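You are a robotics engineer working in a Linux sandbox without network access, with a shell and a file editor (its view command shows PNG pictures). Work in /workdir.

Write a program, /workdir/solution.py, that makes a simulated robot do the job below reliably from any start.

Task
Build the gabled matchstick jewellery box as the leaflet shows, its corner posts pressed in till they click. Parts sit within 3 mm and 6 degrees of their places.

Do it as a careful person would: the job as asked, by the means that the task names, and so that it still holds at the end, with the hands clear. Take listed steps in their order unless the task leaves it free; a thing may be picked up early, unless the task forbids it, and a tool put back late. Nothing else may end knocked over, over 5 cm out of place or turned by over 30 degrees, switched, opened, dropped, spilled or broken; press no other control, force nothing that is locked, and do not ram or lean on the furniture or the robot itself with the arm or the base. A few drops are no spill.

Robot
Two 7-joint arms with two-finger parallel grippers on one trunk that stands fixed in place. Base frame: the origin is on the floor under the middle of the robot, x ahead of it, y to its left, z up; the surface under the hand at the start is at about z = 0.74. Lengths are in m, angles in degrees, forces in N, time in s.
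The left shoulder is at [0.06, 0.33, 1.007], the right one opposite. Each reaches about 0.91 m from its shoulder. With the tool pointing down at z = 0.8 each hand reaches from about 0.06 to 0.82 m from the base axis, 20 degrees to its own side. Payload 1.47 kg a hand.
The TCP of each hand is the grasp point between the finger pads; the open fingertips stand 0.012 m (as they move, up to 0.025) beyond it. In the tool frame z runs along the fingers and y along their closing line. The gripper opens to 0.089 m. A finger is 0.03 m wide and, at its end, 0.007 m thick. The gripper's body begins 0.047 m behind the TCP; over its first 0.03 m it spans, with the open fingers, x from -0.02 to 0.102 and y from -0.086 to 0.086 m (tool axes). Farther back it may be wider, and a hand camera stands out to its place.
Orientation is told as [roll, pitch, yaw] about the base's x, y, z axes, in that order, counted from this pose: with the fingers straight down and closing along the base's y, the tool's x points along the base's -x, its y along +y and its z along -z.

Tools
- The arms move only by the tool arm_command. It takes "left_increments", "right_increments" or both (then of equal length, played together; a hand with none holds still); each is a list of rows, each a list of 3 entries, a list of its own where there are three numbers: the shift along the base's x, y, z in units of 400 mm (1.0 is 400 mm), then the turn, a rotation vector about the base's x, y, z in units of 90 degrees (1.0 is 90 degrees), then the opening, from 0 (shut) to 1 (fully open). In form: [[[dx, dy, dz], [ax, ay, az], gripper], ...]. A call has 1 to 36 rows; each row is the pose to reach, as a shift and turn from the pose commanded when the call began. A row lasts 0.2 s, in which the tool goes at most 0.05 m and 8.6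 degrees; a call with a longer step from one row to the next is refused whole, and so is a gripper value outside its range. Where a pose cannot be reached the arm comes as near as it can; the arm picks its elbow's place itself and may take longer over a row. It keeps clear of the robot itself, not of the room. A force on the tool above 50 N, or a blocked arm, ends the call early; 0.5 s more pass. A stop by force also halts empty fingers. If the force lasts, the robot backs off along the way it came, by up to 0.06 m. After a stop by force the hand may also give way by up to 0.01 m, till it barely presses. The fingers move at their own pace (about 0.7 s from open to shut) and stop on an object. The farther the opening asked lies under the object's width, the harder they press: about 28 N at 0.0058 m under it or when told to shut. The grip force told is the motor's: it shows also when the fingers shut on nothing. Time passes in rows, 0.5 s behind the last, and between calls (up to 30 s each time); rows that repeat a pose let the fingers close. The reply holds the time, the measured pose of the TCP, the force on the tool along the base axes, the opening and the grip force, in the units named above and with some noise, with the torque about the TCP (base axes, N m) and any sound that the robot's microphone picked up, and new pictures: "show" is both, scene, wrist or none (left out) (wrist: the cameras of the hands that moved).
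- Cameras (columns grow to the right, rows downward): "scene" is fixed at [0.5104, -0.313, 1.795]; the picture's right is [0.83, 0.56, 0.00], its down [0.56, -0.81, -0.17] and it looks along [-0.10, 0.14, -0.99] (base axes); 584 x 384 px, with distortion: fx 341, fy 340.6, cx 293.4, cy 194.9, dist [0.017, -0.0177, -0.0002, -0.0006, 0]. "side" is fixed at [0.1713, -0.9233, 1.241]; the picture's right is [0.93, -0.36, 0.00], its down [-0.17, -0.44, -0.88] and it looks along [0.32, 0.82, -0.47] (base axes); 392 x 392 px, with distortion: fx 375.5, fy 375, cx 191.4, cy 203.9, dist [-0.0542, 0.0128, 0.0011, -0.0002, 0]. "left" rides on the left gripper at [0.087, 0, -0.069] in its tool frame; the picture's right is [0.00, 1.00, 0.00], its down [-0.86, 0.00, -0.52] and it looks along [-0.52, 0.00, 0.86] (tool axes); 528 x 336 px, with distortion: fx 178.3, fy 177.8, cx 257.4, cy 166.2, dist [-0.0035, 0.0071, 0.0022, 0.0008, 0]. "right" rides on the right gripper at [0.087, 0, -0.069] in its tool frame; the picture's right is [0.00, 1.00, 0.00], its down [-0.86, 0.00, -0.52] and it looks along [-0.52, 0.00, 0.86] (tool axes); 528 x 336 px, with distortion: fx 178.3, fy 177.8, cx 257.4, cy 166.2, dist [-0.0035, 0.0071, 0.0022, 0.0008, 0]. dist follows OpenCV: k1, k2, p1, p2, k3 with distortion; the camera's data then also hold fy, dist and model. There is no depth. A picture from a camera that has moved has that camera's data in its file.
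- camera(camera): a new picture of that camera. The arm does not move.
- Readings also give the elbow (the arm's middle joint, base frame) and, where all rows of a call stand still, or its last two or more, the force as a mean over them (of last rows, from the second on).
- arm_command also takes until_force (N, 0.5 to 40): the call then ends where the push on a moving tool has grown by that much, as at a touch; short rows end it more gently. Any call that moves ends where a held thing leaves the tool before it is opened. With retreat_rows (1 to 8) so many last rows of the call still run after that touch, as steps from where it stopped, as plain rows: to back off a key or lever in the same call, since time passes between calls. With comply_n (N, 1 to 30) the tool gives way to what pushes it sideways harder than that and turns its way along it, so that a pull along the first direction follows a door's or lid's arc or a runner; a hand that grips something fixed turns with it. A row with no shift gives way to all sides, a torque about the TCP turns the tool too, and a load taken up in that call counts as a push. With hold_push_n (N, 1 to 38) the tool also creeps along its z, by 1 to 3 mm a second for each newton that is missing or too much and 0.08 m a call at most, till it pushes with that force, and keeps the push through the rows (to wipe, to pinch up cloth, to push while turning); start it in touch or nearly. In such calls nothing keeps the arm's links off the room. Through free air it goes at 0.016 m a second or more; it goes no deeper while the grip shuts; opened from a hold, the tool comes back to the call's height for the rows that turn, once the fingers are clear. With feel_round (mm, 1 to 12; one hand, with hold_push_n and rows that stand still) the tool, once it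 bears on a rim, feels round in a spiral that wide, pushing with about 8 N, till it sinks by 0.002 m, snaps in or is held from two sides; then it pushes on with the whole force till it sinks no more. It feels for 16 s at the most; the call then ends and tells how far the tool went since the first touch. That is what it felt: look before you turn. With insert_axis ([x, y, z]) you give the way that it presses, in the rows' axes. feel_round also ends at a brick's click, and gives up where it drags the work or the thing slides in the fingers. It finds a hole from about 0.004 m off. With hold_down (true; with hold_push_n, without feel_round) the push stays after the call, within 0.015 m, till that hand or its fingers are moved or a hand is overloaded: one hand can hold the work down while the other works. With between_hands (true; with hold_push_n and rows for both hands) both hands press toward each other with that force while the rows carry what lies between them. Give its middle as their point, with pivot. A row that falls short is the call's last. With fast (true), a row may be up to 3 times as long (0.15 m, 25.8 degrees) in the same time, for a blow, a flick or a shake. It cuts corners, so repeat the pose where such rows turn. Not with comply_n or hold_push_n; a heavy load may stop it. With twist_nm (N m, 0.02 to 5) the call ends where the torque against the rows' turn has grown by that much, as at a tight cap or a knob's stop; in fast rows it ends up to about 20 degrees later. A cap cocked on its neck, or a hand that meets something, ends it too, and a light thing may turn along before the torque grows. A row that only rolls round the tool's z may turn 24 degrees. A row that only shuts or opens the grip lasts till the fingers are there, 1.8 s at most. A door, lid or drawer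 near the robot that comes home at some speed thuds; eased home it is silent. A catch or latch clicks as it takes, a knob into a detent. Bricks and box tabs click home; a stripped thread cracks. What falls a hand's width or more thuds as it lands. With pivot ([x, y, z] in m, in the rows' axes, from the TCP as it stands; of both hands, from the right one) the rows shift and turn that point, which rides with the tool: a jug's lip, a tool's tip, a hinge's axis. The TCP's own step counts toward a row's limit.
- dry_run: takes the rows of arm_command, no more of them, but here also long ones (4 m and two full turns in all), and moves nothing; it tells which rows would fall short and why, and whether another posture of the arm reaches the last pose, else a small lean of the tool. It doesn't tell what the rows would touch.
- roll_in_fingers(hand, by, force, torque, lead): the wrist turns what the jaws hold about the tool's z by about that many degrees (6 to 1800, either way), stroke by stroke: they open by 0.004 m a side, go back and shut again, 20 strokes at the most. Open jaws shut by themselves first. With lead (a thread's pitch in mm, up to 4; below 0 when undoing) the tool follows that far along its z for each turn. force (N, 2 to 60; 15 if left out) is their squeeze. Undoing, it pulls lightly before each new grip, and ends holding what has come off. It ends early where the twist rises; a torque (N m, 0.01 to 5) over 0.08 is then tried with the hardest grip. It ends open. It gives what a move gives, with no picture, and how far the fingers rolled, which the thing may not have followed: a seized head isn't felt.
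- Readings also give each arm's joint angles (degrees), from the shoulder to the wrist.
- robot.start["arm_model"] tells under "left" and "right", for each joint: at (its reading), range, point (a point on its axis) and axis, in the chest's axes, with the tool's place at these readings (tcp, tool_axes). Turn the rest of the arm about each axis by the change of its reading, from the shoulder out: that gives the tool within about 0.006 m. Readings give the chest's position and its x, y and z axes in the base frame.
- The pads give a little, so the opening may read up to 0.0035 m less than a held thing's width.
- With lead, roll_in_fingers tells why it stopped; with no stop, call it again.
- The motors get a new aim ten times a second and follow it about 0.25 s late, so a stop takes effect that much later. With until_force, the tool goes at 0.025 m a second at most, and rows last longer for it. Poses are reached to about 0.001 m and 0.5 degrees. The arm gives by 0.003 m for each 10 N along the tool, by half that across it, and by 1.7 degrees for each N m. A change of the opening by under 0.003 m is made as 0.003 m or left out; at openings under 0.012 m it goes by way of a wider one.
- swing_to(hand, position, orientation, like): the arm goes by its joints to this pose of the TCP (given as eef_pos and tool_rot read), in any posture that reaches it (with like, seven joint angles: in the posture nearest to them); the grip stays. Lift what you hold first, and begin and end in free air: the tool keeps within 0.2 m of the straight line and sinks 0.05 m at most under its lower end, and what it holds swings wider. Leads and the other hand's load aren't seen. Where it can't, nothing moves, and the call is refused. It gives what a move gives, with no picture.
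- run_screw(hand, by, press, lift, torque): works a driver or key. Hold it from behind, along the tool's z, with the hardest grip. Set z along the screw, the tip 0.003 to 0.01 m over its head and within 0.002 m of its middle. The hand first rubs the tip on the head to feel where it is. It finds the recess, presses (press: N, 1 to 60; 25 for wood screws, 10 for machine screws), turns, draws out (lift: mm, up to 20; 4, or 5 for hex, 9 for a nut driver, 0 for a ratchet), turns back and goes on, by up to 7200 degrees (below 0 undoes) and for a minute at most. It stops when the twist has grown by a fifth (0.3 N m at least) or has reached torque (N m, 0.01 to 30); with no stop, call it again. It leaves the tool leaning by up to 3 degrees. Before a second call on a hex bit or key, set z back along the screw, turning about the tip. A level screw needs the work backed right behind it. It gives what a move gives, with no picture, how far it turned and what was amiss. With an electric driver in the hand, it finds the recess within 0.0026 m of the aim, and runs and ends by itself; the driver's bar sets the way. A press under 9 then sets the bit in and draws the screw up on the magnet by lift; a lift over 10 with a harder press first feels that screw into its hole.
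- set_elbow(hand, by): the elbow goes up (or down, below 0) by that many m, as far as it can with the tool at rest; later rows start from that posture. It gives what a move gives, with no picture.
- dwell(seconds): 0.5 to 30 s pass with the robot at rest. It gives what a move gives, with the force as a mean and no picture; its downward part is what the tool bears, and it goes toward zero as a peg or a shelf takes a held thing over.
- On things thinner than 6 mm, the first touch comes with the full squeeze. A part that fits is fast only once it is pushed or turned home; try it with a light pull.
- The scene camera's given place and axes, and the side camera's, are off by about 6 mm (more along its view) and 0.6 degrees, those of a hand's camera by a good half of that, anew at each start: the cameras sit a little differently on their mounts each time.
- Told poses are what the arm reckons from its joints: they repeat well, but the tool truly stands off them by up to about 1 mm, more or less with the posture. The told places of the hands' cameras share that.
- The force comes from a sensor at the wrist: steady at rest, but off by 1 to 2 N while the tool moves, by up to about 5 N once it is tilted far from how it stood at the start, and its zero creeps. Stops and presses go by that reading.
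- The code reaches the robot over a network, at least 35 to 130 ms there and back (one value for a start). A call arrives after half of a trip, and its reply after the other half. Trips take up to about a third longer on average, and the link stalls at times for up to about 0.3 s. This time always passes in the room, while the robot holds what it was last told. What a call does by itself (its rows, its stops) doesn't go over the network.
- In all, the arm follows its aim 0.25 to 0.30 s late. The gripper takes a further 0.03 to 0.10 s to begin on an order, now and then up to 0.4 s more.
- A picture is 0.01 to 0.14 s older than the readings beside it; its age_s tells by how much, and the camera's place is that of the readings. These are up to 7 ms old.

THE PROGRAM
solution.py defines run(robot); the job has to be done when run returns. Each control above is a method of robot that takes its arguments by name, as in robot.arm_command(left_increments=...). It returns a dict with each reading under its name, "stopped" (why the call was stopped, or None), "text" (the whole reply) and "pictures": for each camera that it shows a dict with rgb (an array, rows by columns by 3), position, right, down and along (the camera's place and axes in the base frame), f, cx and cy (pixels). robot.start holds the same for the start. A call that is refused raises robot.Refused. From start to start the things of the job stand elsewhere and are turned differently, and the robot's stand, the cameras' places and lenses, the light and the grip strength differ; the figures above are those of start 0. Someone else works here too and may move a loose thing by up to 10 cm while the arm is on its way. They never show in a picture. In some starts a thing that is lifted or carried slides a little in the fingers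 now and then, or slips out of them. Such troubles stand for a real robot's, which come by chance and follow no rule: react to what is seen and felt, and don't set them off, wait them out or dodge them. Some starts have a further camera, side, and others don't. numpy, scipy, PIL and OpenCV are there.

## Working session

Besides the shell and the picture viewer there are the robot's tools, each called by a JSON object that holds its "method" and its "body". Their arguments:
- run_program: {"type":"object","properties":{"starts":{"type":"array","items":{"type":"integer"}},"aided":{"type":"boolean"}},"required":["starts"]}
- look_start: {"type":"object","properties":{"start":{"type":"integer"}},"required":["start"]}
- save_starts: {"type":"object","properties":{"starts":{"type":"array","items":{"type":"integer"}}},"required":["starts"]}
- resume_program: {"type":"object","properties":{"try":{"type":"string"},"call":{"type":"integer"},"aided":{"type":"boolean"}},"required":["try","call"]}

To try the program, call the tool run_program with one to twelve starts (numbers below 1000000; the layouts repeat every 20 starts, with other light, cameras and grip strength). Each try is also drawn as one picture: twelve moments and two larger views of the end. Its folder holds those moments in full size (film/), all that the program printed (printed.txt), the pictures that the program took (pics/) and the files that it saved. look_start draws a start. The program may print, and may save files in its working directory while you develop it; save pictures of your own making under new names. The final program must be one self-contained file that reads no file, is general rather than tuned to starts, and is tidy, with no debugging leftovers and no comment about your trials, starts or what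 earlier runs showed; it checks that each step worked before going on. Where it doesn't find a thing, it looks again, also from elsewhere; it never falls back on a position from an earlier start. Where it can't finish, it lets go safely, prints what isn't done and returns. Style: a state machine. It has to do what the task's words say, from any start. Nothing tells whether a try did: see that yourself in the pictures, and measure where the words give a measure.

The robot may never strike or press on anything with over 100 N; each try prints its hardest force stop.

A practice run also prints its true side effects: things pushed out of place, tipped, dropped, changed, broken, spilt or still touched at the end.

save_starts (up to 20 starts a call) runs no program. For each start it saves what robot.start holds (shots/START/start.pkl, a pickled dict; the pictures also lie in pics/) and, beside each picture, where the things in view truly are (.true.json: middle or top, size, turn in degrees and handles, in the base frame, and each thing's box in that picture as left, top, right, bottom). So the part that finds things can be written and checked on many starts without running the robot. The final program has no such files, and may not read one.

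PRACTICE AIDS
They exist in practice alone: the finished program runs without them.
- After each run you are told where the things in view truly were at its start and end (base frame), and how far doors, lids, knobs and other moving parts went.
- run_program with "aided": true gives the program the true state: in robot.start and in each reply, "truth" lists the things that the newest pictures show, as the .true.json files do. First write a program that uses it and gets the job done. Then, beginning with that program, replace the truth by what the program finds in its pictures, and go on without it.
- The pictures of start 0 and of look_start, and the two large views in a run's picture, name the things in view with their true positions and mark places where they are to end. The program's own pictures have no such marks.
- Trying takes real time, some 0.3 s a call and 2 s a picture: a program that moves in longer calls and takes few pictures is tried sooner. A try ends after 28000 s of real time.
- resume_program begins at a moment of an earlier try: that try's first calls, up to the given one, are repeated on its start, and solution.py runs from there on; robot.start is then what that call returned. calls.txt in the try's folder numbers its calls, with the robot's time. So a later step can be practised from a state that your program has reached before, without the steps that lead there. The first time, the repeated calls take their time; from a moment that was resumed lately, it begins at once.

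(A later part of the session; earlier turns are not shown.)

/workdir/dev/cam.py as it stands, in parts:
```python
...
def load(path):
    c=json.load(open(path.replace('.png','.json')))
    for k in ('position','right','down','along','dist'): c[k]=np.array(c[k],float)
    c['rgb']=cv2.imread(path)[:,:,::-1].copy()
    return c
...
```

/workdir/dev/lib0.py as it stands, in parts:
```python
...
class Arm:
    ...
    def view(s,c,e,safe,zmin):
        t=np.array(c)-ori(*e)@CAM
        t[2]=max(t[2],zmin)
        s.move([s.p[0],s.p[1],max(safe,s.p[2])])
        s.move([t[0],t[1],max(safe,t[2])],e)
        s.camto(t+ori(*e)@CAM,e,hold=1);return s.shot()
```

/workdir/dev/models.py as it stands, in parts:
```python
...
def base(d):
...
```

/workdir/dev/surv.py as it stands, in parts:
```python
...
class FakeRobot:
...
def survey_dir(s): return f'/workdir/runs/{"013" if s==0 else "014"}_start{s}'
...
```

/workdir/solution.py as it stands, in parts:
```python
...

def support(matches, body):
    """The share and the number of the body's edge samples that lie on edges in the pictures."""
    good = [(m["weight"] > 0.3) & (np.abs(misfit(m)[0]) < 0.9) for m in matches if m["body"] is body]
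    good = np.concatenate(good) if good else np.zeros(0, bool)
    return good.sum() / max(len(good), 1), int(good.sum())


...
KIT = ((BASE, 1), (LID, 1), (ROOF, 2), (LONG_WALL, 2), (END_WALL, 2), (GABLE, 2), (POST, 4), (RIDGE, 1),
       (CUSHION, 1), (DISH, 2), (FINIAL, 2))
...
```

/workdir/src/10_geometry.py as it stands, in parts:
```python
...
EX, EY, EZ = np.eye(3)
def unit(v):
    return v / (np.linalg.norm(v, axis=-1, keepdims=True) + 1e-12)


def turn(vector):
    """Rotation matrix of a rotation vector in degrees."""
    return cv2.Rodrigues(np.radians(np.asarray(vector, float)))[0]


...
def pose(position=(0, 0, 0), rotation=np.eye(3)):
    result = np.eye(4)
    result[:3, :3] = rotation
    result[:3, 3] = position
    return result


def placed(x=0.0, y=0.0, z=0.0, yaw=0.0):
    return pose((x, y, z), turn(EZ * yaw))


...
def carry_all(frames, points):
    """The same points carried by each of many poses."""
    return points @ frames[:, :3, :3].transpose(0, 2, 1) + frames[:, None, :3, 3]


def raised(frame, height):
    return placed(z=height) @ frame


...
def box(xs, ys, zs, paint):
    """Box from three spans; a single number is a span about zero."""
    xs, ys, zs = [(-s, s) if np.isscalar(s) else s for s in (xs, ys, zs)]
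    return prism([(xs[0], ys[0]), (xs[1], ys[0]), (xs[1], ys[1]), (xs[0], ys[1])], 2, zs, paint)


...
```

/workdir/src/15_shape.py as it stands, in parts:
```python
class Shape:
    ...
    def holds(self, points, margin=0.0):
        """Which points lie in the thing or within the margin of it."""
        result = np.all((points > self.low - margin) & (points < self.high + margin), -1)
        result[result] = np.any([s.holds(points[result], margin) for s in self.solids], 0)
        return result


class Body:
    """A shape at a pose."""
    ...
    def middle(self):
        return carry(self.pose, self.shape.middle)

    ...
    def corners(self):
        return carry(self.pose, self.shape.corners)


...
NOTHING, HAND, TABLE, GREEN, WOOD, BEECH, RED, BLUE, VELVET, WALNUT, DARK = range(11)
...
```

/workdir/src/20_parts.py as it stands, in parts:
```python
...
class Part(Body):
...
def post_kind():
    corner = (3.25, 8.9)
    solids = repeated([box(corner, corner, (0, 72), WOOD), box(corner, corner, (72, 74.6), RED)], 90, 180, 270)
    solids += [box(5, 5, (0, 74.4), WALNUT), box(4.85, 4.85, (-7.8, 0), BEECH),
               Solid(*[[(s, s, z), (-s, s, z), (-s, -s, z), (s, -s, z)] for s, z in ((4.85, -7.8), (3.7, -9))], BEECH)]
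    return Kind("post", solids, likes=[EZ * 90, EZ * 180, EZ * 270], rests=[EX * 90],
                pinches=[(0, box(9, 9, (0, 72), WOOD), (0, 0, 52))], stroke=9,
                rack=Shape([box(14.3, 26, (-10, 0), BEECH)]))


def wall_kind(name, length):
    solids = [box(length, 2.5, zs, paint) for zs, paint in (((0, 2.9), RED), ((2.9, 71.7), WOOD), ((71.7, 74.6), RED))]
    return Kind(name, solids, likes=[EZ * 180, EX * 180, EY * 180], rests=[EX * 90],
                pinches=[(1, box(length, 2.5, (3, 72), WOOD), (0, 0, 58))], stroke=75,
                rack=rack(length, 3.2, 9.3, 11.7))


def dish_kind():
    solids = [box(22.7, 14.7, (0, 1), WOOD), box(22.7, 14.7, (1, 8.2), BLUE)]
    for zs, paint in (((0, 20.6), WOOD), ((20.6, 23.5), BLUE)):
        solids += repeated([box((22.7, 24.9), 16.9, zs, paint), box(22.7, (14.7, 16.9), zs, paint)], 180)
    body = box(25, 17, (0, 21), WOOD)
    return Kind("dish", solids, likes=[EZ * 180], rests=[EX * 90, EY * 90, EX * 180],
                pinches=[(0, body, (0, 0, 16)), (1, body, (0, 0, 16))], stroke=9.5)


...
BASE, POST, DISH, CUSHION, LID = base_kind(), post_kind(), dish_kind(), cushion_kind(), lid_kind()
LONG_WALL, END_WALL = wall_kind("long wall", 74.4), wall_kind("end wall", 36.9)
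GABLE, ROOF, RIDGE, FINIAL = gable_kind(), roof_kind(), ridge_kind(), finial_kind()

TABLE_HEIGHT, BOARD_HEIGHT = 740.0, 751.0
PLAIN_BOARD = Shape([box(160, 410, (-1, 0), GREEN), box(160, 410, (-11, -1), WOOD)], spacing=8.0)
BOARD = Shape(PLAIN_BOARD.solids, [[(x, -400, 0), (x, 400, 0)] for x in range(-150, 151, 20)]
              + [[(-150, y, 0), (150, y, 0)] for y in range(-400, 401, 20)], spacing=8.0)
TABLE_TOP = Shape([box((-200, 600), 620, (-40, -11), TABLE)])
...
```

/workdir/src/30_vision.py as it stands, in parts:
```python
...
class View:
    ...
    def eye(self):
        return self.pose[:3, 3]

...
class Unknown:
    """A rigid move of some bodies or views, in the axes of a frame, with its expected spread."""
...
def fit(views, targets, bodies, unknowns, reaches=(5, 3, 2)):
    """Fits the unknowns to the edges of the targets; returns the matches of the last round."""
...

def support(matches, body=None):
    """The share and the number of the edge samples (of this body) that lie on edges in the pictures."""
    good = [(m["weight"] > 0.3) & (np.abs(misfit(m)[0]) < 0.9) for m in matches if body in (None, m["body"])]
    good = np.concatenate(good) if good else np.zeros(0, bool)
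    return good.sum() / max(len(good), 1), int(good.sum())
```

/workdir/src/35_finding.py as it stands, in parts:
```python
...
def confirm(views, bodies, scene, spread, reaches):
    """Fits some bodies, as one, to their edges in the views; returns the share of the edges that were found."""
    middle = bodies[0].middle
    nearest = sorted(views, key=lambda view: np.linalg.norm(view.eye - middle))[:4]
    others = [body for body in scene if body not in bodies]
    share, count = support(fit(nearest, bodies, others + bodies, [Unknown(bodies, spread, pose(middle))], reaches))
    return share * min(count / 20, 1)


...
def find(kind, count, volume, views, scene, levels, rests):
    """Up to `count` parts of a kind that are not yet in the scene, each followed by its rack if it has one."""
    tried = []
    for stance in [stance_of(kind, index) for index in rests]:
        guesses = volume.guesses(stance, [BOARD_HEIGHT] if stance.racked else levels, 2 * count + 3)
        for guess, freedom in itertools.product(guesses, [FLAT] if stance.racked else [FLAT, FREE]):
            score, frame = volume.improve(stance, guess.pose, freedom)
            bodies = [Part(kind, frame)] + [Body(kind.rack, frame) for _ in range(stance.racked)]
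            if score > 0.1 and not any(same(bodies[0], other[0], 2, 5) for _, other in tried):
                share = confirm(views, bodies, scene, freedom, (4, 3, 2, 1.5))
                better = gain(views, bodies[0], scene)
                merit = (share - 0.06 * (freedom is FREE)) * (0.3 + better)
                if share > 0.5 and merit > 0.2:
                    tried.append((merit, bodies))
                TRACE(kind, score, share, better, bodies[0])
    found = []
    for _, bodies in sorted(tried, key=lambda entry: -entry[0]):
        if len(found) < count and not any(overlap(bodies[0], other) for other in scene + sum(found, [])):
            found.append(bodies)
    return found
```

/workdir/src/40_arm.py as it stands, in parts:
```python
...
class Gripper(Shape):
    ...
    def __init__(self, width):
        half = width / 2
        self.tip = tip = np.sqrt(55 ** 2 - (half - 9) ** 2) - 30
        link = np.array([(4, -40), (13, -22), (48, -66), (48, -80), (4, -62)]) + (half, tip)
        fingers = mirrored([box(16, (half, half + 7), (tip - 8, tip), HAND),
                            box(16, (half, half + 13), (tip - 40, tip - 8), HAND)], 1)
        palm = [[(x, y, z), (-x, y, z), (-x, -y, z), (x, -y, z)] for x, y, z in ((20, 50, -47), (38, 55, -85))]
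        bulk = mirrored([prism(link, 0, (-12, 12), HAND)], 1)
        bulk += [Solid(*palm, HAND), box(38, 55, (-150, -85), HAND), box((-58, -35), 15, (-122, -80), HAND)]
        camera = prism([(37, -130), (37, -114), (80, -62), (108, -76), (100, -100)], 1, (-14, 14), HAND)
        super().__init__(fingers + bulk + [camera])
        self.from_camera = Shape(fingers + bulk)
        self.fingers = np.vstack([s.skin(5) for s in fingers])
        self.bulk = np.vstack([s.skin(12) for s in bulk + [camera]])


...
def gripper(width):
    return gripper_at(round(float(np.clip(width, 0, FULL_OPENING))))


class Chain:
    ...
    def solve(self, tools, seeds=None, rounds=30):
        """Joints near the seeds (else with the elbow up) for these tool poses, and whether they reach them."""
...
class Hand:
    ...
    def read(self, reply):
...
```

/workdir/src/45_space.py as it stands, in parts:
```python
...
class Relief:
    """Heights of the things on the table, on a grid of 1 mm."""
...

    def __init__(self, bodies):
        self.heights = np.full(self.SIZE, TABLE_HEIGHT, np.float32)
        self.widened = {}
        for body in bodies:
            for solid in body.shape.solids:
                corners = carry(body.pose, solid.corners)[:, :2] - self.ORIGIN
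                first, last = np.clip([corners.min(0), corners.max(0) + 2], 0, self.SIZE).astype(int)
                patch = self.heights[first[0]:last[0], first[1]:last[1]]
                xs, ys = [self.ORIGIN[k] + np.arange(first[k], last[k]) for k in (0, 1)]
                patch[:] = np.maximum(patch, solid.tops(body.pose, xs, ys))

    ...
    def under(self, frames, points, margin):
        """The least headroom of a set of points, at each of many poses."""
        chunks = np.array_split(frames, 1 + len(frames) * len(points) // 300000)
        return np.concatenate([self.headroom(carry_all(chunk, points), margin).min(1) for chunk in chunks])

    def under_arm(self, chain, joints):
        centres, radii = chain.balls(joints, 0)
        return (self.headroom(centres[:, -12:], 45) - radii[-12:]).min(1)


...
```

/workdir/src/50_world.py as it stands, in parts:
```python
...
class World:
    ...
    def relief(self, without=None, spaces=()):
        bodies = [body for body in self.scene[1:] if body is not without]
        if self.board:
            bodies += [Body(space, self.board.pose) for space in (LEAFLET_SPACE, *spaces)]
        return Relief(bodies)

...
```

View /workdir/v/a.png

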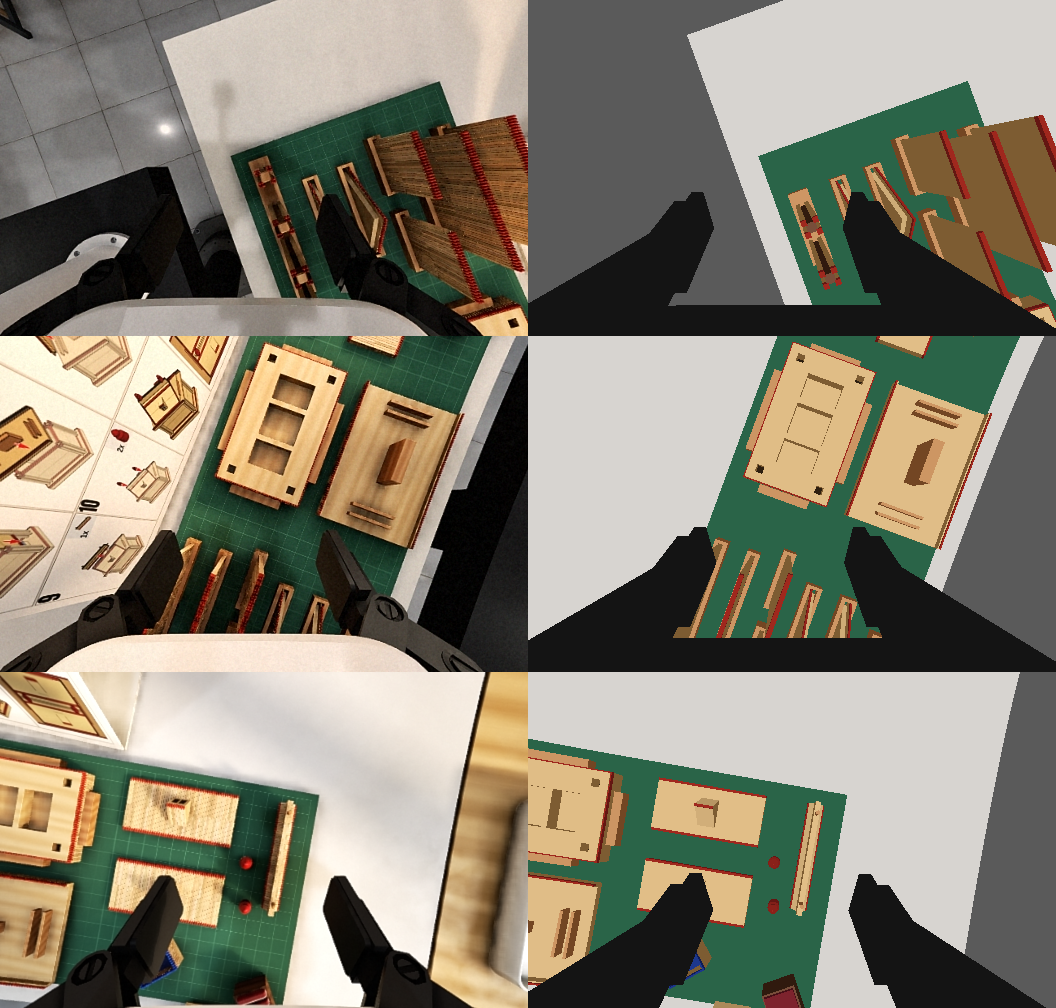

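```bash
cd /workdir && python - <<'EOF'
s=open('/workdir/src/35_finding.py').read()
s=s.replace('''    nearest = sorted(views, key=lambda view: np.linalg.norm(view.eye - middle))[:4]''','''    nearest = sorted(views, key=lambda view: np.linalg.norm(view.eye - middle))[:5]''')
s=s.replace('''    share, count = support(fit(nearest, bodies, others + bodies, [Unknown(bodies, spread, pose(middle))], reaches))
''','''    matches = fit(nearest, bodies, others + bodies, [Unknown(bodies, spread, pose(middle))], reaches)
    share, count = support(matches, bodies[0])
''').replace("returns the share of the edges that were found","returns the share of the first one's edges found")
open('/workdir/src/35_finding.py','w').write(s)
s=open('/workdir/src/30_vision.py').read()
s=s.replace('def support(matches, body=None):\n    """The share and the number of the edge samples (of this body) that','def support(matches, body):\n    """The share and the number of the body\'s edge samples that').replace('if body in (None, m["body"])','if m["body"] is body')
open('/workdir/src/30_vision.py','w').write(s)

s=open('/workdir/src/45_space.py').read()
a=s.index('    def __init__(self, bodies):');b=s.index('        self.widened = {}')
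s=s[:a]+'''    def __init__(self, bodies, ground=None):
        self.heights = ground.heights.copy() if ground else np.full(self.SIZE, TABLE_HEIGHT, np.float32)
'''+s[b:]
open('/workdir/src/45_space.py','w').write(s)

s=open('/workdir/src/40_arm.py').read()
s=s.replace('''        self.fingers = np.vstack(''','''        self.tips = np.array([(x, side * y, tip - rise) for x in (-16, -8, 0, 8, 16) for side in (1, -1)
                              for y, rise in ((half, 0), (half + 7, 0), (half + 13, 8))])
        self.fingers = np.vstack(''')
open('/workdir/src/40_arm.py','w').write(s)

s=open('/workdir/src/20_parts.py').read()
s=s.replace("pinches=[(1, box(length, 2.5, (3, 72), WOOD), (0, 0, 58))], stroke=75,","pinches=[(1, box(length, 2.5, (3, 72), WOOD), (x * length, 0, 58)) for x in (0, 0.3, 0.6)], stroke=75,")
s=s.replace("(x * length, 0, 58)) for x in (0, 0.3, 0.6)]","(x * length, 0, 58)) for x in (0, 0.3, 0.6)]")
s=s.replace('''BOARD_HEIGHT''','''BOARD_HEIGHT''')
s=s.replace('''TABLE_HEIGHT, BOARD_HEIGHT =''','''
class Seat:
    """The place of a part on the part that carries it."""

    def __init__(self, kind, carrier, place):
        self.kind, self.carrier, self.place = kind, carrier, place


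def pair(kind, carrier, place):
    return [Seat(kind, carrier, placed(yaw=yaw) @ place) for yaw in (0, 180)]


LEAFLET = (pair(POST, BASE, placed(42.5, 80)) + pair(POST, BASE, placed(42.5, -80)),
           pair(DISH, BASE, placed(0, 47, -9.5)) + [Seat(CUSHION, BASE, placed(0, 0, -9.5))],
           pair(LONG_WALL, BASE, placed(42.5, 0, 0, 90)),
           pair(END_WALL, BASE, placed(0, 80)),
           [Seat(LID, BASE, placed(z=75))],
           pair(GABLE, LID, placed(0, 73.9, 5)),
           pair(ROOF, LID, pose((30.5, 0, 25.9), turn(EY * 35))),
           [Seat(RIDGE, LID, placed(z=43.4))],
           pair(FINIAL, RIDGE, placed(0, 58, 24.7)))

TABLE_HEIGHT, BOARD_HEIGHT =''')
open('/workdir/src/20_parts.py','w').write(s)
EOF
cat > src/47_grasp.py <<'EOF'


# --------------------------------------------------------------------------
# Choosing a grip that works both where a part lies and where it is to go.
# --------------------------------------------------------------------------

class Grips:
    """The ways to take a kind of part: tool poses in its frame, with their widths and costs."""

    def __init__(self, kind):
        entries = []
        shifts = np.array(list(itertools.product(range(-12, 13, 3), np.arange(-6, 25, 1.5))))
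        for number, (axis, region, aim) in enumerate(kind.pinches):
            closing, one, two = np.roll(np.eye(3), -axis, 0)
            width = np.ptp(region.corners[:, axis])
            face = aim + np.mgrid[-45:45, -45:45].reshape(2, -1).T @ np.array([one, two])
            face = face[region.holds(face)] - aim
            off_centre = abs(aim[0] - kind.pinches[0][2][0])
            for angle, flip in itertools.product(range(0, 360, 10), (1, -1)):
                along = turn(closing * angle) @ one
                axes = np.column_stack([np.cross(flip * closing, along), flip * closing, along])
                across, depth = (face @ axes)[:, ::2].T[:, None] - shifts.T[:, :, None]
                pad = (np.abs(across) < 14.5) & (depth < -0.5) & (depth > -33)
                area = pad.sum(1)
                drift = np.linalg.norm(pad @ face / np.maximum(area, 1)[:, None], axis=1)
                cost = 4 * np.log(min(len(face), 600) / np.clip(area, 1, 600)) + drift / 6
                cost += np.abs(shifts[:, 0]) / 20 + off_centre / 20
                for k in np.flatnonzero(area > 0.25 * min(len(face), 600)):
                    tool = pose(aim + axes @ (shifts[k, 0], 0, shifts[k, 1] - gripper(width).tip), axes)
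                    entries.append((cost[k], tool, width, number * 1000 + (angle + 1) * flip))
        entries.sort(key=lambda entry: entry[0])
        columns = [np.array(column) for column in zip(*entries)]
        free = by_width(columns[2], lambda rows, width: ~kind.holds(
            carry_all(columns[1][rows], gripper(width + 3.5).tips), 1.0).any(1))
        self.costs, self.tools, self.widths, self.groups = [column[free] for column in columns]


grips_of = functools.cache(Grips)


def by_width(widths, test):
    """Runs a test on the rows of each width in turn."""
    passed = np.zeros(len(widths), bool)
    for width in np.unique(widths):
        passed[widths == width] = test(widths == width, width)
    return passed


class Berth:
    """A part at a pose among the other things: which grips leave room for the gripper there, and reach it."""

    PLAYS = (16, 11, 7)

    def __init__(self, kind, frame, relief):
        self.kind, self.grips = kind, grips_of(kind)
        self.frames = frame @ kind.likes
        self.around, self.full = relief, Relief([Body(kind, frame)], relief)
        self.leans = np.degrees(np.arccos(np.clip(-self.frames[:, 2, :3] @ self.grips.tools[:, :3, 2].T, -1, 1)))
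        self.usable = (self.leans < 95) & (np.abs(self.frames[:, 2, :3] @ self.grips.tools[:, :3, 1].T) < 0.2)
        like, grip = np.nonzero(self.usable)
        tools = self.frames[like] @ self.grips.tools[grip]
        self.usable[like, grip] = by_width(self.grips.widths[grip], lambda rows, width: (
            (relief.under(tools[rows], gripper(width + 1).tips, 1) > 1.2)
            & (self.full.under(tools[rows], gripper(width + 8).tips, 2) > 1.2)))

    def play(self, tools, widths):
        """How much wider than the part the fingers can be opened at each pose; 0 where they do not fit."""
        plays = np.zeros(len(tools))
        for play in self.PLAYS:
            todo = np.flatnonzero(plays == 0)
            plays[todo] = play * by_width(widths[todo], lambda rows, width: (
                (self.full.under(tools[todo[rows]], gripper(width + play).fingers, 2) > 1.0)
                & (self.full.under(tools[todo[rows]], gripper(width + play).bulk, 6) > 3)))
        return plays

    def rate(self, hands, chosen, max_lean):
        """For each hand and grip, the cheapest way there: cost, pose of the part, joints and opening."""
        like, grip = np.nonzero(self.usable[:, chosen] & (self.leans[:, chosen] < max_lean))
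        grip = chosen[grip]
        tools = self.frames[like] @ self.grips.tools[grip]
        plays = self.play(tools, self.grips.widths[grip])
        costs = (self.leans[like, grip] / 35) ** 2 + (self.PLAYS[0] - plays) / 10
        ways = {}
        for hand in hands:
            wrists = np.linalg.norm(tools[:, :3, 3] - 250 * tools[:, :3, 2] - hand.chain.shoulder, axis=1)
            rows = np.flatnonzero((plays > 0) & (wrists < 760))
            if not len(rows):
                continue
            joints, good = hand.chain.solve(tools[rows])
            lifted, rises = hand.chain.solve(raised(tools[rows], self.kind.stroke + 25), joints, 8)
            room = np.minimum(hand.chain.room(joints), hand.chain.room(lifted))
            good &= rises & (room > 3) & (self.full.under_arm(hand.chain, joints) > 0)
            totals = costs[rows] + (np.maximum(30 - room, 0) / 14) ** 2
            for k in sorted(np.flatnonzero(good), key=lambda k: -totals[k]):
                row = rows[k]
                ways[hand, grip[row]] = (totals[k], self.frames[like[row]], joints[k],
                                         self.grips.widths[grip[row]] + plays[row])
        return ways


class Plan:
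    """A hand and a grip, with the part's pose, the joints and the opening at both ends."""

    def __init__(self, hand, grips, index, here, there):
        self.hand, self.grip, self.width = hand, grips.tools[index], grips.widths[index]
        self.key = (hand.name, grips.groups[index])
        self.cost = grips.costs[index] + here[0] + there[0] + np.abs(here[2] - there[2]).max() / 300
        self.pick, self.pick_joints, self.pick_opening = here[1:]
        self.put, self.put_joints, self.put_opening = there[1:]


def best_plan(hands, source, target, banned=()):
    """The cheapest plan that takes a part from one berth to another, or None."""
    grips, plans = source.grips, []
    for max_lean, enough in ((22, 4), (52, 7), (95, np.inf)):
        chosen = np.flatnonzero(np.all([(b.usable & (b.leans < max_lean)).any(0) for b in (source, target)], 0))
        ranks = np.zeros(len(chosen), int)
        for group in np.unique(grips.groups[chosen]):
            rows = grips.groups[chosen] == group
            ranks[rows] = np.arange(rows.sum())
        here = source.rate(hands, chosen[np.isin(ranks, (0, 5, 20))], max_lean)
        there = target.rate({hand for hand, _ in here}, np.array(sorted({grip for _, grip in here}), int), max_lean)
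        plans = [Plan(hand, grips, grip, here[hand, grip], there[hand, grip]) for hand, grip in there if (hand, grip) in here]
        plans = sorted((plan for plan in plans if plan.key not in banned), key=lambda plan: plan.cost)
        if plans and plans[0].cost < enough:
            break
    return plans[0] if plans else None
EOF
cat > dev/plantest.py <<'EOF'
exec(open('/workdir/dev/surv.py').read().split("if __name__")[0])
KINDS={k.name:k for k,_ in KIT}
def load_found(s):
    d=pickle.load(open(survey_dir(s)+'/survey.pkl','rb'));r=FakeRobot();r.start=d['start'];w=World(r)
    f=pickle.load(open(f'/workdir/dev/found{s}.pkl','rb'))
    w.board,w.table=Body(BOARD,f['board']),Body(TABLE_TOP,f['board'])
    for n,p in f['parts']:
        k=KINDS[n];(w.built if k is BASE else w.loose).append(Part(k,p))
        if k.rack: w.racks.append(Body(k.rack,p))
    return w
def lean(t): return np.degrees(np.arccos(-t[2,2].clip(-1,1)))
if __name__=='__main__':
  for s in map(int,sys.argv[1:]):
    w=load_found(s);t0=time.time();out=[]
    for step in LEAFLET:
        seats=list(step)
        def frame(seat): return [p for p in w.built if p.kind is seat.carrier][0].pose@seat.place
        while seats:
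            t=time.time()
            parts=[p for p in w.loose if any(p.kind is q.kind for q in seats)]
            if not parts: out.append('none left');break
            odd=[p for p in parts if abs(p.pose[2,2])<0.98]
            far=max(seats,key=lambda q:(q.kind is not CUSHION,frame(q)[0,3]))
            pairs=[(odd[0],q) for q in seats if q.kind is odd[0].kind] if odd else [(p,far) for p in parts if p.kind is far.kind]
            if not pairs: out.append('none');break
            res=[]
            for p,q in pairs:
                rel=w.relief(without=p)
                pl=best_plan(w.hands,Berth(p.kind,p.pose,rel),Berth(p.kind,frame(q),rel))
                if pl: res.append((pl.cost,pl,p,q))
                if pl and pl.cost<3: break
            if res:
                c,pl,p,q=min(res,key=lambda r:r[0])
                out.append('%s %s c%.1f l%.0f/%.0f w%.0f+%.0f/%.0f %.0fs'%(p.kind.name[:4],pl.hand.name[0],c,lean(pl.pick@pl.grip),lean(pl.put@pl.grip),pl.width,pl.pick_opening-pl.width,pl.put_opening-pl.width,time.time()-t))
            else:
                p,q=pairs[0];out.append('*** NO PLAN %s %.0fs'%(p.kind.name,time.time()-t))
            w.loose.remove(p);p.pose=frame(q);w.built.append(p);seats.remove(q)
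    print(s,'%.0fs'%(time.time()-t0),' | '.join(out))
EOF
export OMP_NUM_THREADS=1 OPENBLAS_NUM_THREADS=1; (python dev/surv.py 0 1 2 4 6 8 11 > /tmp/o1.txt 2>&1 &  python dev/surv.py 12 13 15 16 17 19 > /tmp/o2.txt 2>&1; wait); cat /tmp/o1.txt /tmp/o2.txt; python dev/plantest.py 0 2
```

```text
0 19 1 []
1 19 1 ['f 93']
2 19 1 []
4 19 1 ['f 94']
6 19 1 []
8 17 1 ['post err [ -0.5 -51.2  -0.2] tilt 0/0']
11 19 1 ['cushion err [ 1.4 -1.2  4.4] tilt 14/21', 'finial err [-0.8 -2.1  2.3] tilt 88/90', 'f 268']
12 19 1 ['f 269']
13 18 1 ['f 91', 'post err [  0.3 -52.4  -0.3] tilt 0/0']
15 19 1 ['f 272']
16 17 1 ['dish err [ -2.3 -72.3  -0.2] tilt 26/31']
17 19 1 ['finial err [ 1.2 -0.6  1.3] tilt 6/0']
19 19 1 ['finial err [ -51.4 -127.7   -3.1] tilt 90/0', 'f 92']
0 15s post r c0.2 l0/0 w18+16/16 1s | post r c0.2 l0/0 w18+16/16 0s | post r c0.2 l0/0 w18+16/16 0s | post l c0.4 l10/10 w18+16/16 0s | dish r c3.9 l1/0 w34+16/16 1s | dish r c4.3 l0/0 w34+16/16 0s | cush l c4.3 l0/0 w50+16/16 1s | long l c0.5 l10/10 w5+16/16 3s | long r c0.4 l10/10 w5+16/16 1s | end  r c0.2 l0/0 w5+16/16 3s | end  l c0.2 l0/0 w5+16/16 1s | lid r c0.2 l0/0 w14+16/16 1s | gabl r c0.3 l0/0 w9+16/16 1s | gabl r c0.4 l0/0 w9+16/16 0s | roof r c5.6 l20/15 w24+16/16 0s | roof r c3.3 l0/35 w24+16/16 0s | ridg r c2.3 l0/0 w7+16/16 1s | fini r c2.0 l10/10 w16+16/16 1s | fini r c1.5 l0/0 w16+16/16 1s
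2 9s post r c0.5 l10/10 w18+16/16 0s | post l c1.2 l20/20 w18+16/16 0s | post r c1.2 l20/20 w18+16/16 0s | post l c0.3 l0/0 w18+16/16 0s | dish r c3.7 l0/0 w34+16/16 1s | *** NO PLAN dish 0s | cush r c6.2 l10/10 w50+16/16 0s | *** NO PLAN long wall 2s | long l c0.9 l20/20 w5+16/16 1s | end  l c2.2 l30/30 w5+16/16 1s | end  l c0.7 l10/10 w5+16/16 1s | lid r c1.5 l20/20 w14+16/16 0s | gabl l c2.4 l30/30 w9+16/16 0s | gabl l c0.7 l10/10 w9+16/16 0s | roof r c10.1 l60/25 w24+16/16 0s | roof r c3.2 l0/35 w24+16/16 0s | ridg r c6.3 l20/20 w7+16/16 0s | fini r c2.1 l10/10 w16+16/16 1s | fini r c3.0 l20/20 w16+16/16 1s
```

```bash
cd /workdir && python - <<'EOF'
s=open('/workdir/src/20_parts.py').read()
s=s.replace("body = box(25, 17, (0, 21), WOOD)","body = box(25, 17, (0, 23), WOOD)")
s=s.replace("solids += [box(5, 5, (0, 74.4), WALNUT), box(4.85","solids += [box(5, 5, (0, 73.4), WALNUT), box(5, 5, (73.4, 74.4), BEECH), box(4.85")
open('/workdir/src/20_parts.py','w').write(s)
s=open('/workdir/src/47_grasp.py').read()
s=s.replace("area > 0.25 *","area > 0.16 *")
open('/workdir/src/47_grasp.py','w').write(s)
EOF
cat > /tmp/t.py <<'EOF'
exec(open('/workdir/dev/plantest.py').read().split("if __name__")[0])
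w=load_found(2);base=w.built[0]
for q in LEAFLET[0]+LEAFLET[1]:
    p=[p for p in w.loose if p.kind is q.kind][0];w.loose.remove(p);p.pose=base.pose@q.place;w.built.append(p)
q=max(LEAFLET[2],key=lambda q:(base.pose@q.place)[0,3])
p=min([p for p in w.loose if p.kind is LONG_WALL],key=lambda p:p.middle[0])
rel=w.relief(without=p)
A,B=Berth(p.kind,p.pose,rel),Berth(p.kind,base.pose@q.place,rel)
g=A.grips;print(len(g.costs))
ch=np.flatnonzero(A.usable.any(0)&B.usable.any(0)&(B.leans.min(0)>25)&(B.leans.min(0)<85));print(len(ch))
ch=ch[g.groups[ch]%1000<500][::3]
there=B.rate(w.hands[:1],ch,95);print(len(there))
here=A.rate(w.hands[:1],np.array(sorted(k[1] for k in there)),95);print(len(here))
for k in sorted(there,key=lambda k:g.costs[k[1]]+there[k][0])[:15]:
    t=there[k][1]@g.tools[k[1]]
    rank=(g.groups[:k[1]]==g.groups[k[1]]).sum()
    print('%.1f %.1f'%(g.costs[k[1]],there[k][0]),'lean %.0f'%lean(t),t[:3,3]-(base.pose@q.place)[:3,3],there[k][2].round(0),k in here,rank)
EOF
python /tmp/t.py
```

```text
Traceback (most recent call last):
  File "/tmp/t.py", line 1, in <module>
    exec(open('/workdir/dev/plantest.py').read().split("if __name__")[0])
    ~~~~^^^^^^^^^^^^^^^^^^^^^^^^^^^^^^^^^^^^^^^^^^^^^^^^^^^^^^^^^^^^^^^^^
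  File "<string>", line 1
    exec(open('/workdir/dev/surv.py').read().split("
                                                   ^
SyntaxError: unterminated string literal (detected at line 1)
```

```bash
cd /workdir && sed -i '1s/.*/exec(open("\/workdir\/dev\/surv.py").read().split("\\nif __na"+"me")[0])/' dev/plantest.py && sed -i '1s/.*/exec(open("\/workdir\/dev\/plantest.py").read().split("\\nif __na"+"me")[0])/' /tmp/t.py && python /tmp/t.py
```

```text
40824
13720
147
70
1.6 3.8 lean 50 [-0.16 26.61 65.51] [ 13.  72.   0.  39.  54.  67. -98.] False 6
1.9 3.5 lean 50 [-0.17 33.14 67.07] [ 13.  71.   0.  41.  54.  67. -99.] False 15
1.5 4.0 lean 60 [-0.15 11.83 71.75] [  13.   74.    0.   39.   65.   68. -104.] False 50
1.5 4.0 lean 60 [-0.15 11.83 71.75] [12. 74.  0. 39. 65. 68. 76.] False 50
1.4 4.2 lean 60 [-0.14  6.43 72.1 ] [13. 75.  0. 37. 65. 68. 76.] False 43
2.2 3.4 lean 50 [-0.17 33.92 63.81] [ 13.  71.   0.  41.  54.  67. -99.] False 27
1.8 3.8 lean 50 [-0.16 25.46 64.55] [ 13.  72.   0.  39.  54.  67. -98.] False 10
1.9 3.7 lean 50 [-0.17 31.21 69.37] [ 13.  71.   0.  40.  54.  67. -99.] False 16
1.7 4.0 lean 60 [-0.15 13.13 72.5 ] [12. 74.  0. 39. 65. 69. 76.] False 61
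1.7 4.1 lean 60 [-0.15  9.03 73.6 ] [13. 74.  0. 38. 65. 68. 76.] False 60
2.6 3.4 lean 50 [-0.18 36.58 69.96] [ 12.  70.   0.  41.  54.  67. -99.] False 47
2.0 4.0 lean 60 [-0.15 10.33 74.35] [13. 74.  0. 38. 65. 68. 76.] False 81
2.0 4.0 lean 60 [-0.15 10.33 74.35] [  13.   74.    0.   38.   65.   68. -104.] False 82
2.5 3.6 lean 60 [-0.18 28.75 72.1 ] [  11.   72.    0.   42.   65.   69. -106.] False 43
2.3 3.8 lean 60 [-0.16 18.52 72.15] [  12.   73.    0.   40.   65.   69. -105.] False 95
```

```bash
cd /workdir && python - <<'EOF'
s=open('/workdir/src/47_grasp.py').read()
s=s.replace("for max_lean, enough in ((22, 4), (52, 7), (95, np.inf)):","for max_lean, tries, enough in ((22, 3, 5), (52, 4, 8), (95, 12, np.inf)):")
s=s.replace("chosen[np.isin(ranks, (0, 5, 20))]","chosen[np.isin(ranks, np.arange(tries) ** 2 + 2 * np.arange(tries))]")
open('/workdir/src/47_grasp.py','w').write(s)
EOF
export OMP_NUM_THREADS=1 OPENBLAS_NUM_THREADS=1; sed -i 's/if res:$/if res:/; s/                out.append(.%s %s c/                if c>4.6 or max(lean(pl.pick@pl.grip),lean(pl.put@pl.grip))>36 or min(pl.pick_opening,pl.put_opening)-pl.width<10: out.append('"'"'%s %s c/' dev/plantest.py; (python dev/plantest.py 1 2 4 6 8 11 > /tmp/o1.txt 2>&1 &  python dev/plantest.py 12 13 15 16 17 19 > /tmp/o2.txt 2>&1; wait); cat /tmp/o1.txt /tmp/o2.txt
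```

```text
1 17s roof l c7.9 l40/5 w24+16/16 1s | ridg r c5.6 l20/20 w7+16/16 1s | fini r c7.4 l5/90 w16+16/16 1s
2 13s dish l c4.9 l10/10 w34+16/16 0s | cush r c6.2 l10/10 w50+16/16 0s | long l c8.8 l50/50 w5+16/16 3s | *** NO PLAN long wall 2s | roof r c10.1 l60/25 w24+16/16 0s | ridg r c6.3 l20/20 w7+16/16 0s
4 6s roof l c5.6 l20/15 w24+16/16 0s | fini l c5.3 l50/40 w16+16/16 1s
6 7s dish r c5.2 l0/0 w34+16/16 0s
8 7s none left | cush l c6.0 l10/10 w50+16/16 0s | roof l c4.7 l10/25 w24+16/16 0s
11 8s roof r c6.9 l30/5 w24+16/16 0s | fini r c6.7 l49/40 w16+16/16 1s
12 18s roof l c6.7 l30/5 w24+16/16 1s | fini l c7.9 l0/90 w16+16/16 1s
13 7s none left | roof l c8.0 l40/5 w24+16/16 0s | ridg r c5.7 l20/20 w7+16/16 0s | fini r c6.7 l50/40 w16+16/16 1s
15 9s long l c3.3 l40/40 w5+16/16 2s | roof r c8.1 l40/5 w24+16/16 0s | *** NO PLAN finial 1s
16 7s none left | dish r c6.4 l16/10 w50+16/16 0s | none
17 7s dish l c5.5 l17/0 w34+16/16 1s | roof l c6.7 l30/5 w24+16/16 0s
19 6s roof r c9.0 l40/5 w24+16/16 0s | *** NO PLAN roof panel 0s | *** NO PLAN finial 1s | fini r c4.0 l40/50 w16+16/16 0s
```

```bash
cd /workdir && python - <<'EOF'
s=open('/workdir/src/47_grasp.py').read()
a=s.index('class Berth:');b=s.index('    def rate(')
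s=s[:a]+'''def upward(kind, frame):
    """The way out for a part at this pose: square to the side that it rests on."""
    ways = np.vstack([(frame @ kind.likes)[:, :3, :3] @ rest[2] for rest in kind.rests])
    best = ways[ways[:, 2].argmax()]
    return best if 0.75 < best[2] < 0.998 else EZ


class Berth:
    """A part at a pose among the other things: which grips leave room for the gripper there, and reach it."""

    PLAYS = (16, 11, 7)

    def __init__(self, kind, frame, relief, lift, way=EZ):
        self.grips, self.frames = grips_of(kind), frame @ kind.likes
        self.around, self.lift, self.way = relief, lift, way
        level = pose(rotation=turn(unit(np.cross(way, EZ)) * np.degrees(np.arccos(way[2]))))
        self.level = placed(*frame[:2, 3], 2 * BOARD_HEIGHT) @ level @ pose(-frame[:3, 3])
        self.alone = Relief([Body(kind, self.level @ frame)])
        self.leans = np.degrees(np.arccos(np.clip(-self.frames[:, 2, :3] @ self.grips.tools[:, :3, 2].T, -1, 1)))
        self.usable = (self.leans < 95) & (np.abs(way @ self.frames[:, :3, :3] @ self.grips.tools[:, :3, 1].T) < 0.2)
        like, grip = np.nonzero(self.usable)
        tools = self.frames[like] @ self.grips.tools[grip]
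        self.usable[like, grip] = by_width(self.grips.widths[grip], lambda rows, width: (
            (relief.under(tools[rows], gripper(width + 1).tips, 1) > 1.2)
            & self.clear(tools[rows], gripper(width + 8).tips, 2, 1.2)))

    def clear(self, tools, points, margin, headroom):
        """At which tool poses these points of the gripper stay clear, there and on the way there."""
        least = self.alone.under(self.level @ tools, points, margin)
        for back in (0, 12, 30) if self.way[2] < 1 else (0,):
            least = np.minimum(least, self.around.under(pose(self.way * back) @ tools, points, margin))
        return least > headroom

    def play(self, tools, widths):
        """How much wider than the part the fingers can be opened at each pose; 0 where they do not fit."""
        plays = np.zeros(len(tools))
        for play in self.PLAYS:
            todo = np.flatnonzero(plays == 0)
            plays[todo] = play * by_width(widths[todo], lambda rows, width: (
                self.clear(tools[todo[rows]], gripper(width + play).fingers, 2, 1)
                & self.clear(tools[todo[rows]], gripper(width + play).bulk, 6, 3)))
        return plays

'''+s[b:]
s=s.replace("raised(tools[rows], self.kind.stroke + 25)","raised(tools[rows], self.lift)").replace("self.full.under_arm","self.around.under_arm")
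open('/workdir/src/47_grasp.py','w').write(s)
s=open('/workdir/dev/plantest.py').read()
s=s.replace("Berth(p.kind,p.pose,rel),Berth(p.kind,frame(q),rel)","Berth(p.kind,p.pose,rel,35,upward(p.kind,p.pose)),Berth(p.kind,frame(q),rel,p.kind.stroke+20)")
open('/workdir/dev/plantest.py','w').write(s)
EOF
export OMP_NUM_THREADS=1 OPENBLAS_NUM_THREADS=1; (python dev/plantest.py 2 11 17 > /tmp/o1.txt 2>&1 &  python dev/plantest.py 15 16 19 > /tmp/o2.txt 2>&1; wait); cat /tmp/o1.txt /tmp/o2.txt
cat > /tmp/t.py <<'EOF'
exec(open("/workdir/dev/plantest.py").read().split("\nif __na"+"me")[0])
w=load_found(15);base=w.built[0]
p=min([p for p in w.loose if p.kind is FINIAL],key=lambda p:abs(p.pose[2,2]));print(p.pose)
for step in LEAFLET[:-1]:
  for q in step:
    r=[r for r in w.loose if r.kind is q.kind][0];w.loose.remove(r);r.pose=[c for c in w.built if c.kind is q.carrier][0].pose@q.place;w.built.append(r)
rel=w.relief(without=p)
A=Berth(p.kind,p.pose,rel,35,upward(p.kind,p.pose));B=Berth(p.kind,r.pose@LEAFLET[-1][0].place,rel,30)
g=A.grips
for n,b in (('A',A),('B',B)): print(n,sorted(set(g.groups[b.usable.any(0)].tolist())))
ch=np.flatnonzero(A.usable.any(0)&B.usable.any(0));print(len(ch),set(g.groups[ch].tolist()))
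print(len(A.rate(w.hands,ch,95)),len(B.rate(w.hands,ch,95)))
EOF
python /tmp/t.py
```

```text
2 23s dish l c4.9 l10/10 w34+16/16 0s | cush r c6.2 l10/10 w50+16/16 1s | long l c8.6 l50/50 w5+16/16 8s | roof r c10.1 l60/25 w24+16/16 1s | ridg r c6.1 l20/20 w7+16/16 1s
11 10s roof r c6.9 l30/5 w24+16/16 0s | fini r c6.7 l49/40 w16+16/16 1s
17 10s roof l c6.7 l30/5 w24+16/16 0s
15 20s roof r c8.1 l40/5 w24+16/16 1s | *** NO PLAN finial 1s
16 9s none left | dish r c5.8 l27/10 w34+16/16 1s | none
19 9s roof r c8.9 l40/5 w24+16/16 0s | *** NO PLAN roof panel 0s | *** NO PLAN finial 1s | fini r c4.0 l40/50 w16+16/16 1s
[[   0.94    0.     -0.35  418.69]
 [  -0.35    0.     -0.94 -239.3 ]
 [  -0.      1.      0.    747.9 ]
 [   0.      0.      0.      1.  ]]
A [-1, 1]
B [-271, -261, -251, -241, -231, -221, -211, -201, -191, -181, -171, -161, -151, -141, -131, -121, -111, -101, -91, 91, 101, 111, 121, 131, 141, 151, 161, 171, 181, 191, 201, 211, 221, 231, 241, 251, 261, 271]
0 set()
0 0
```

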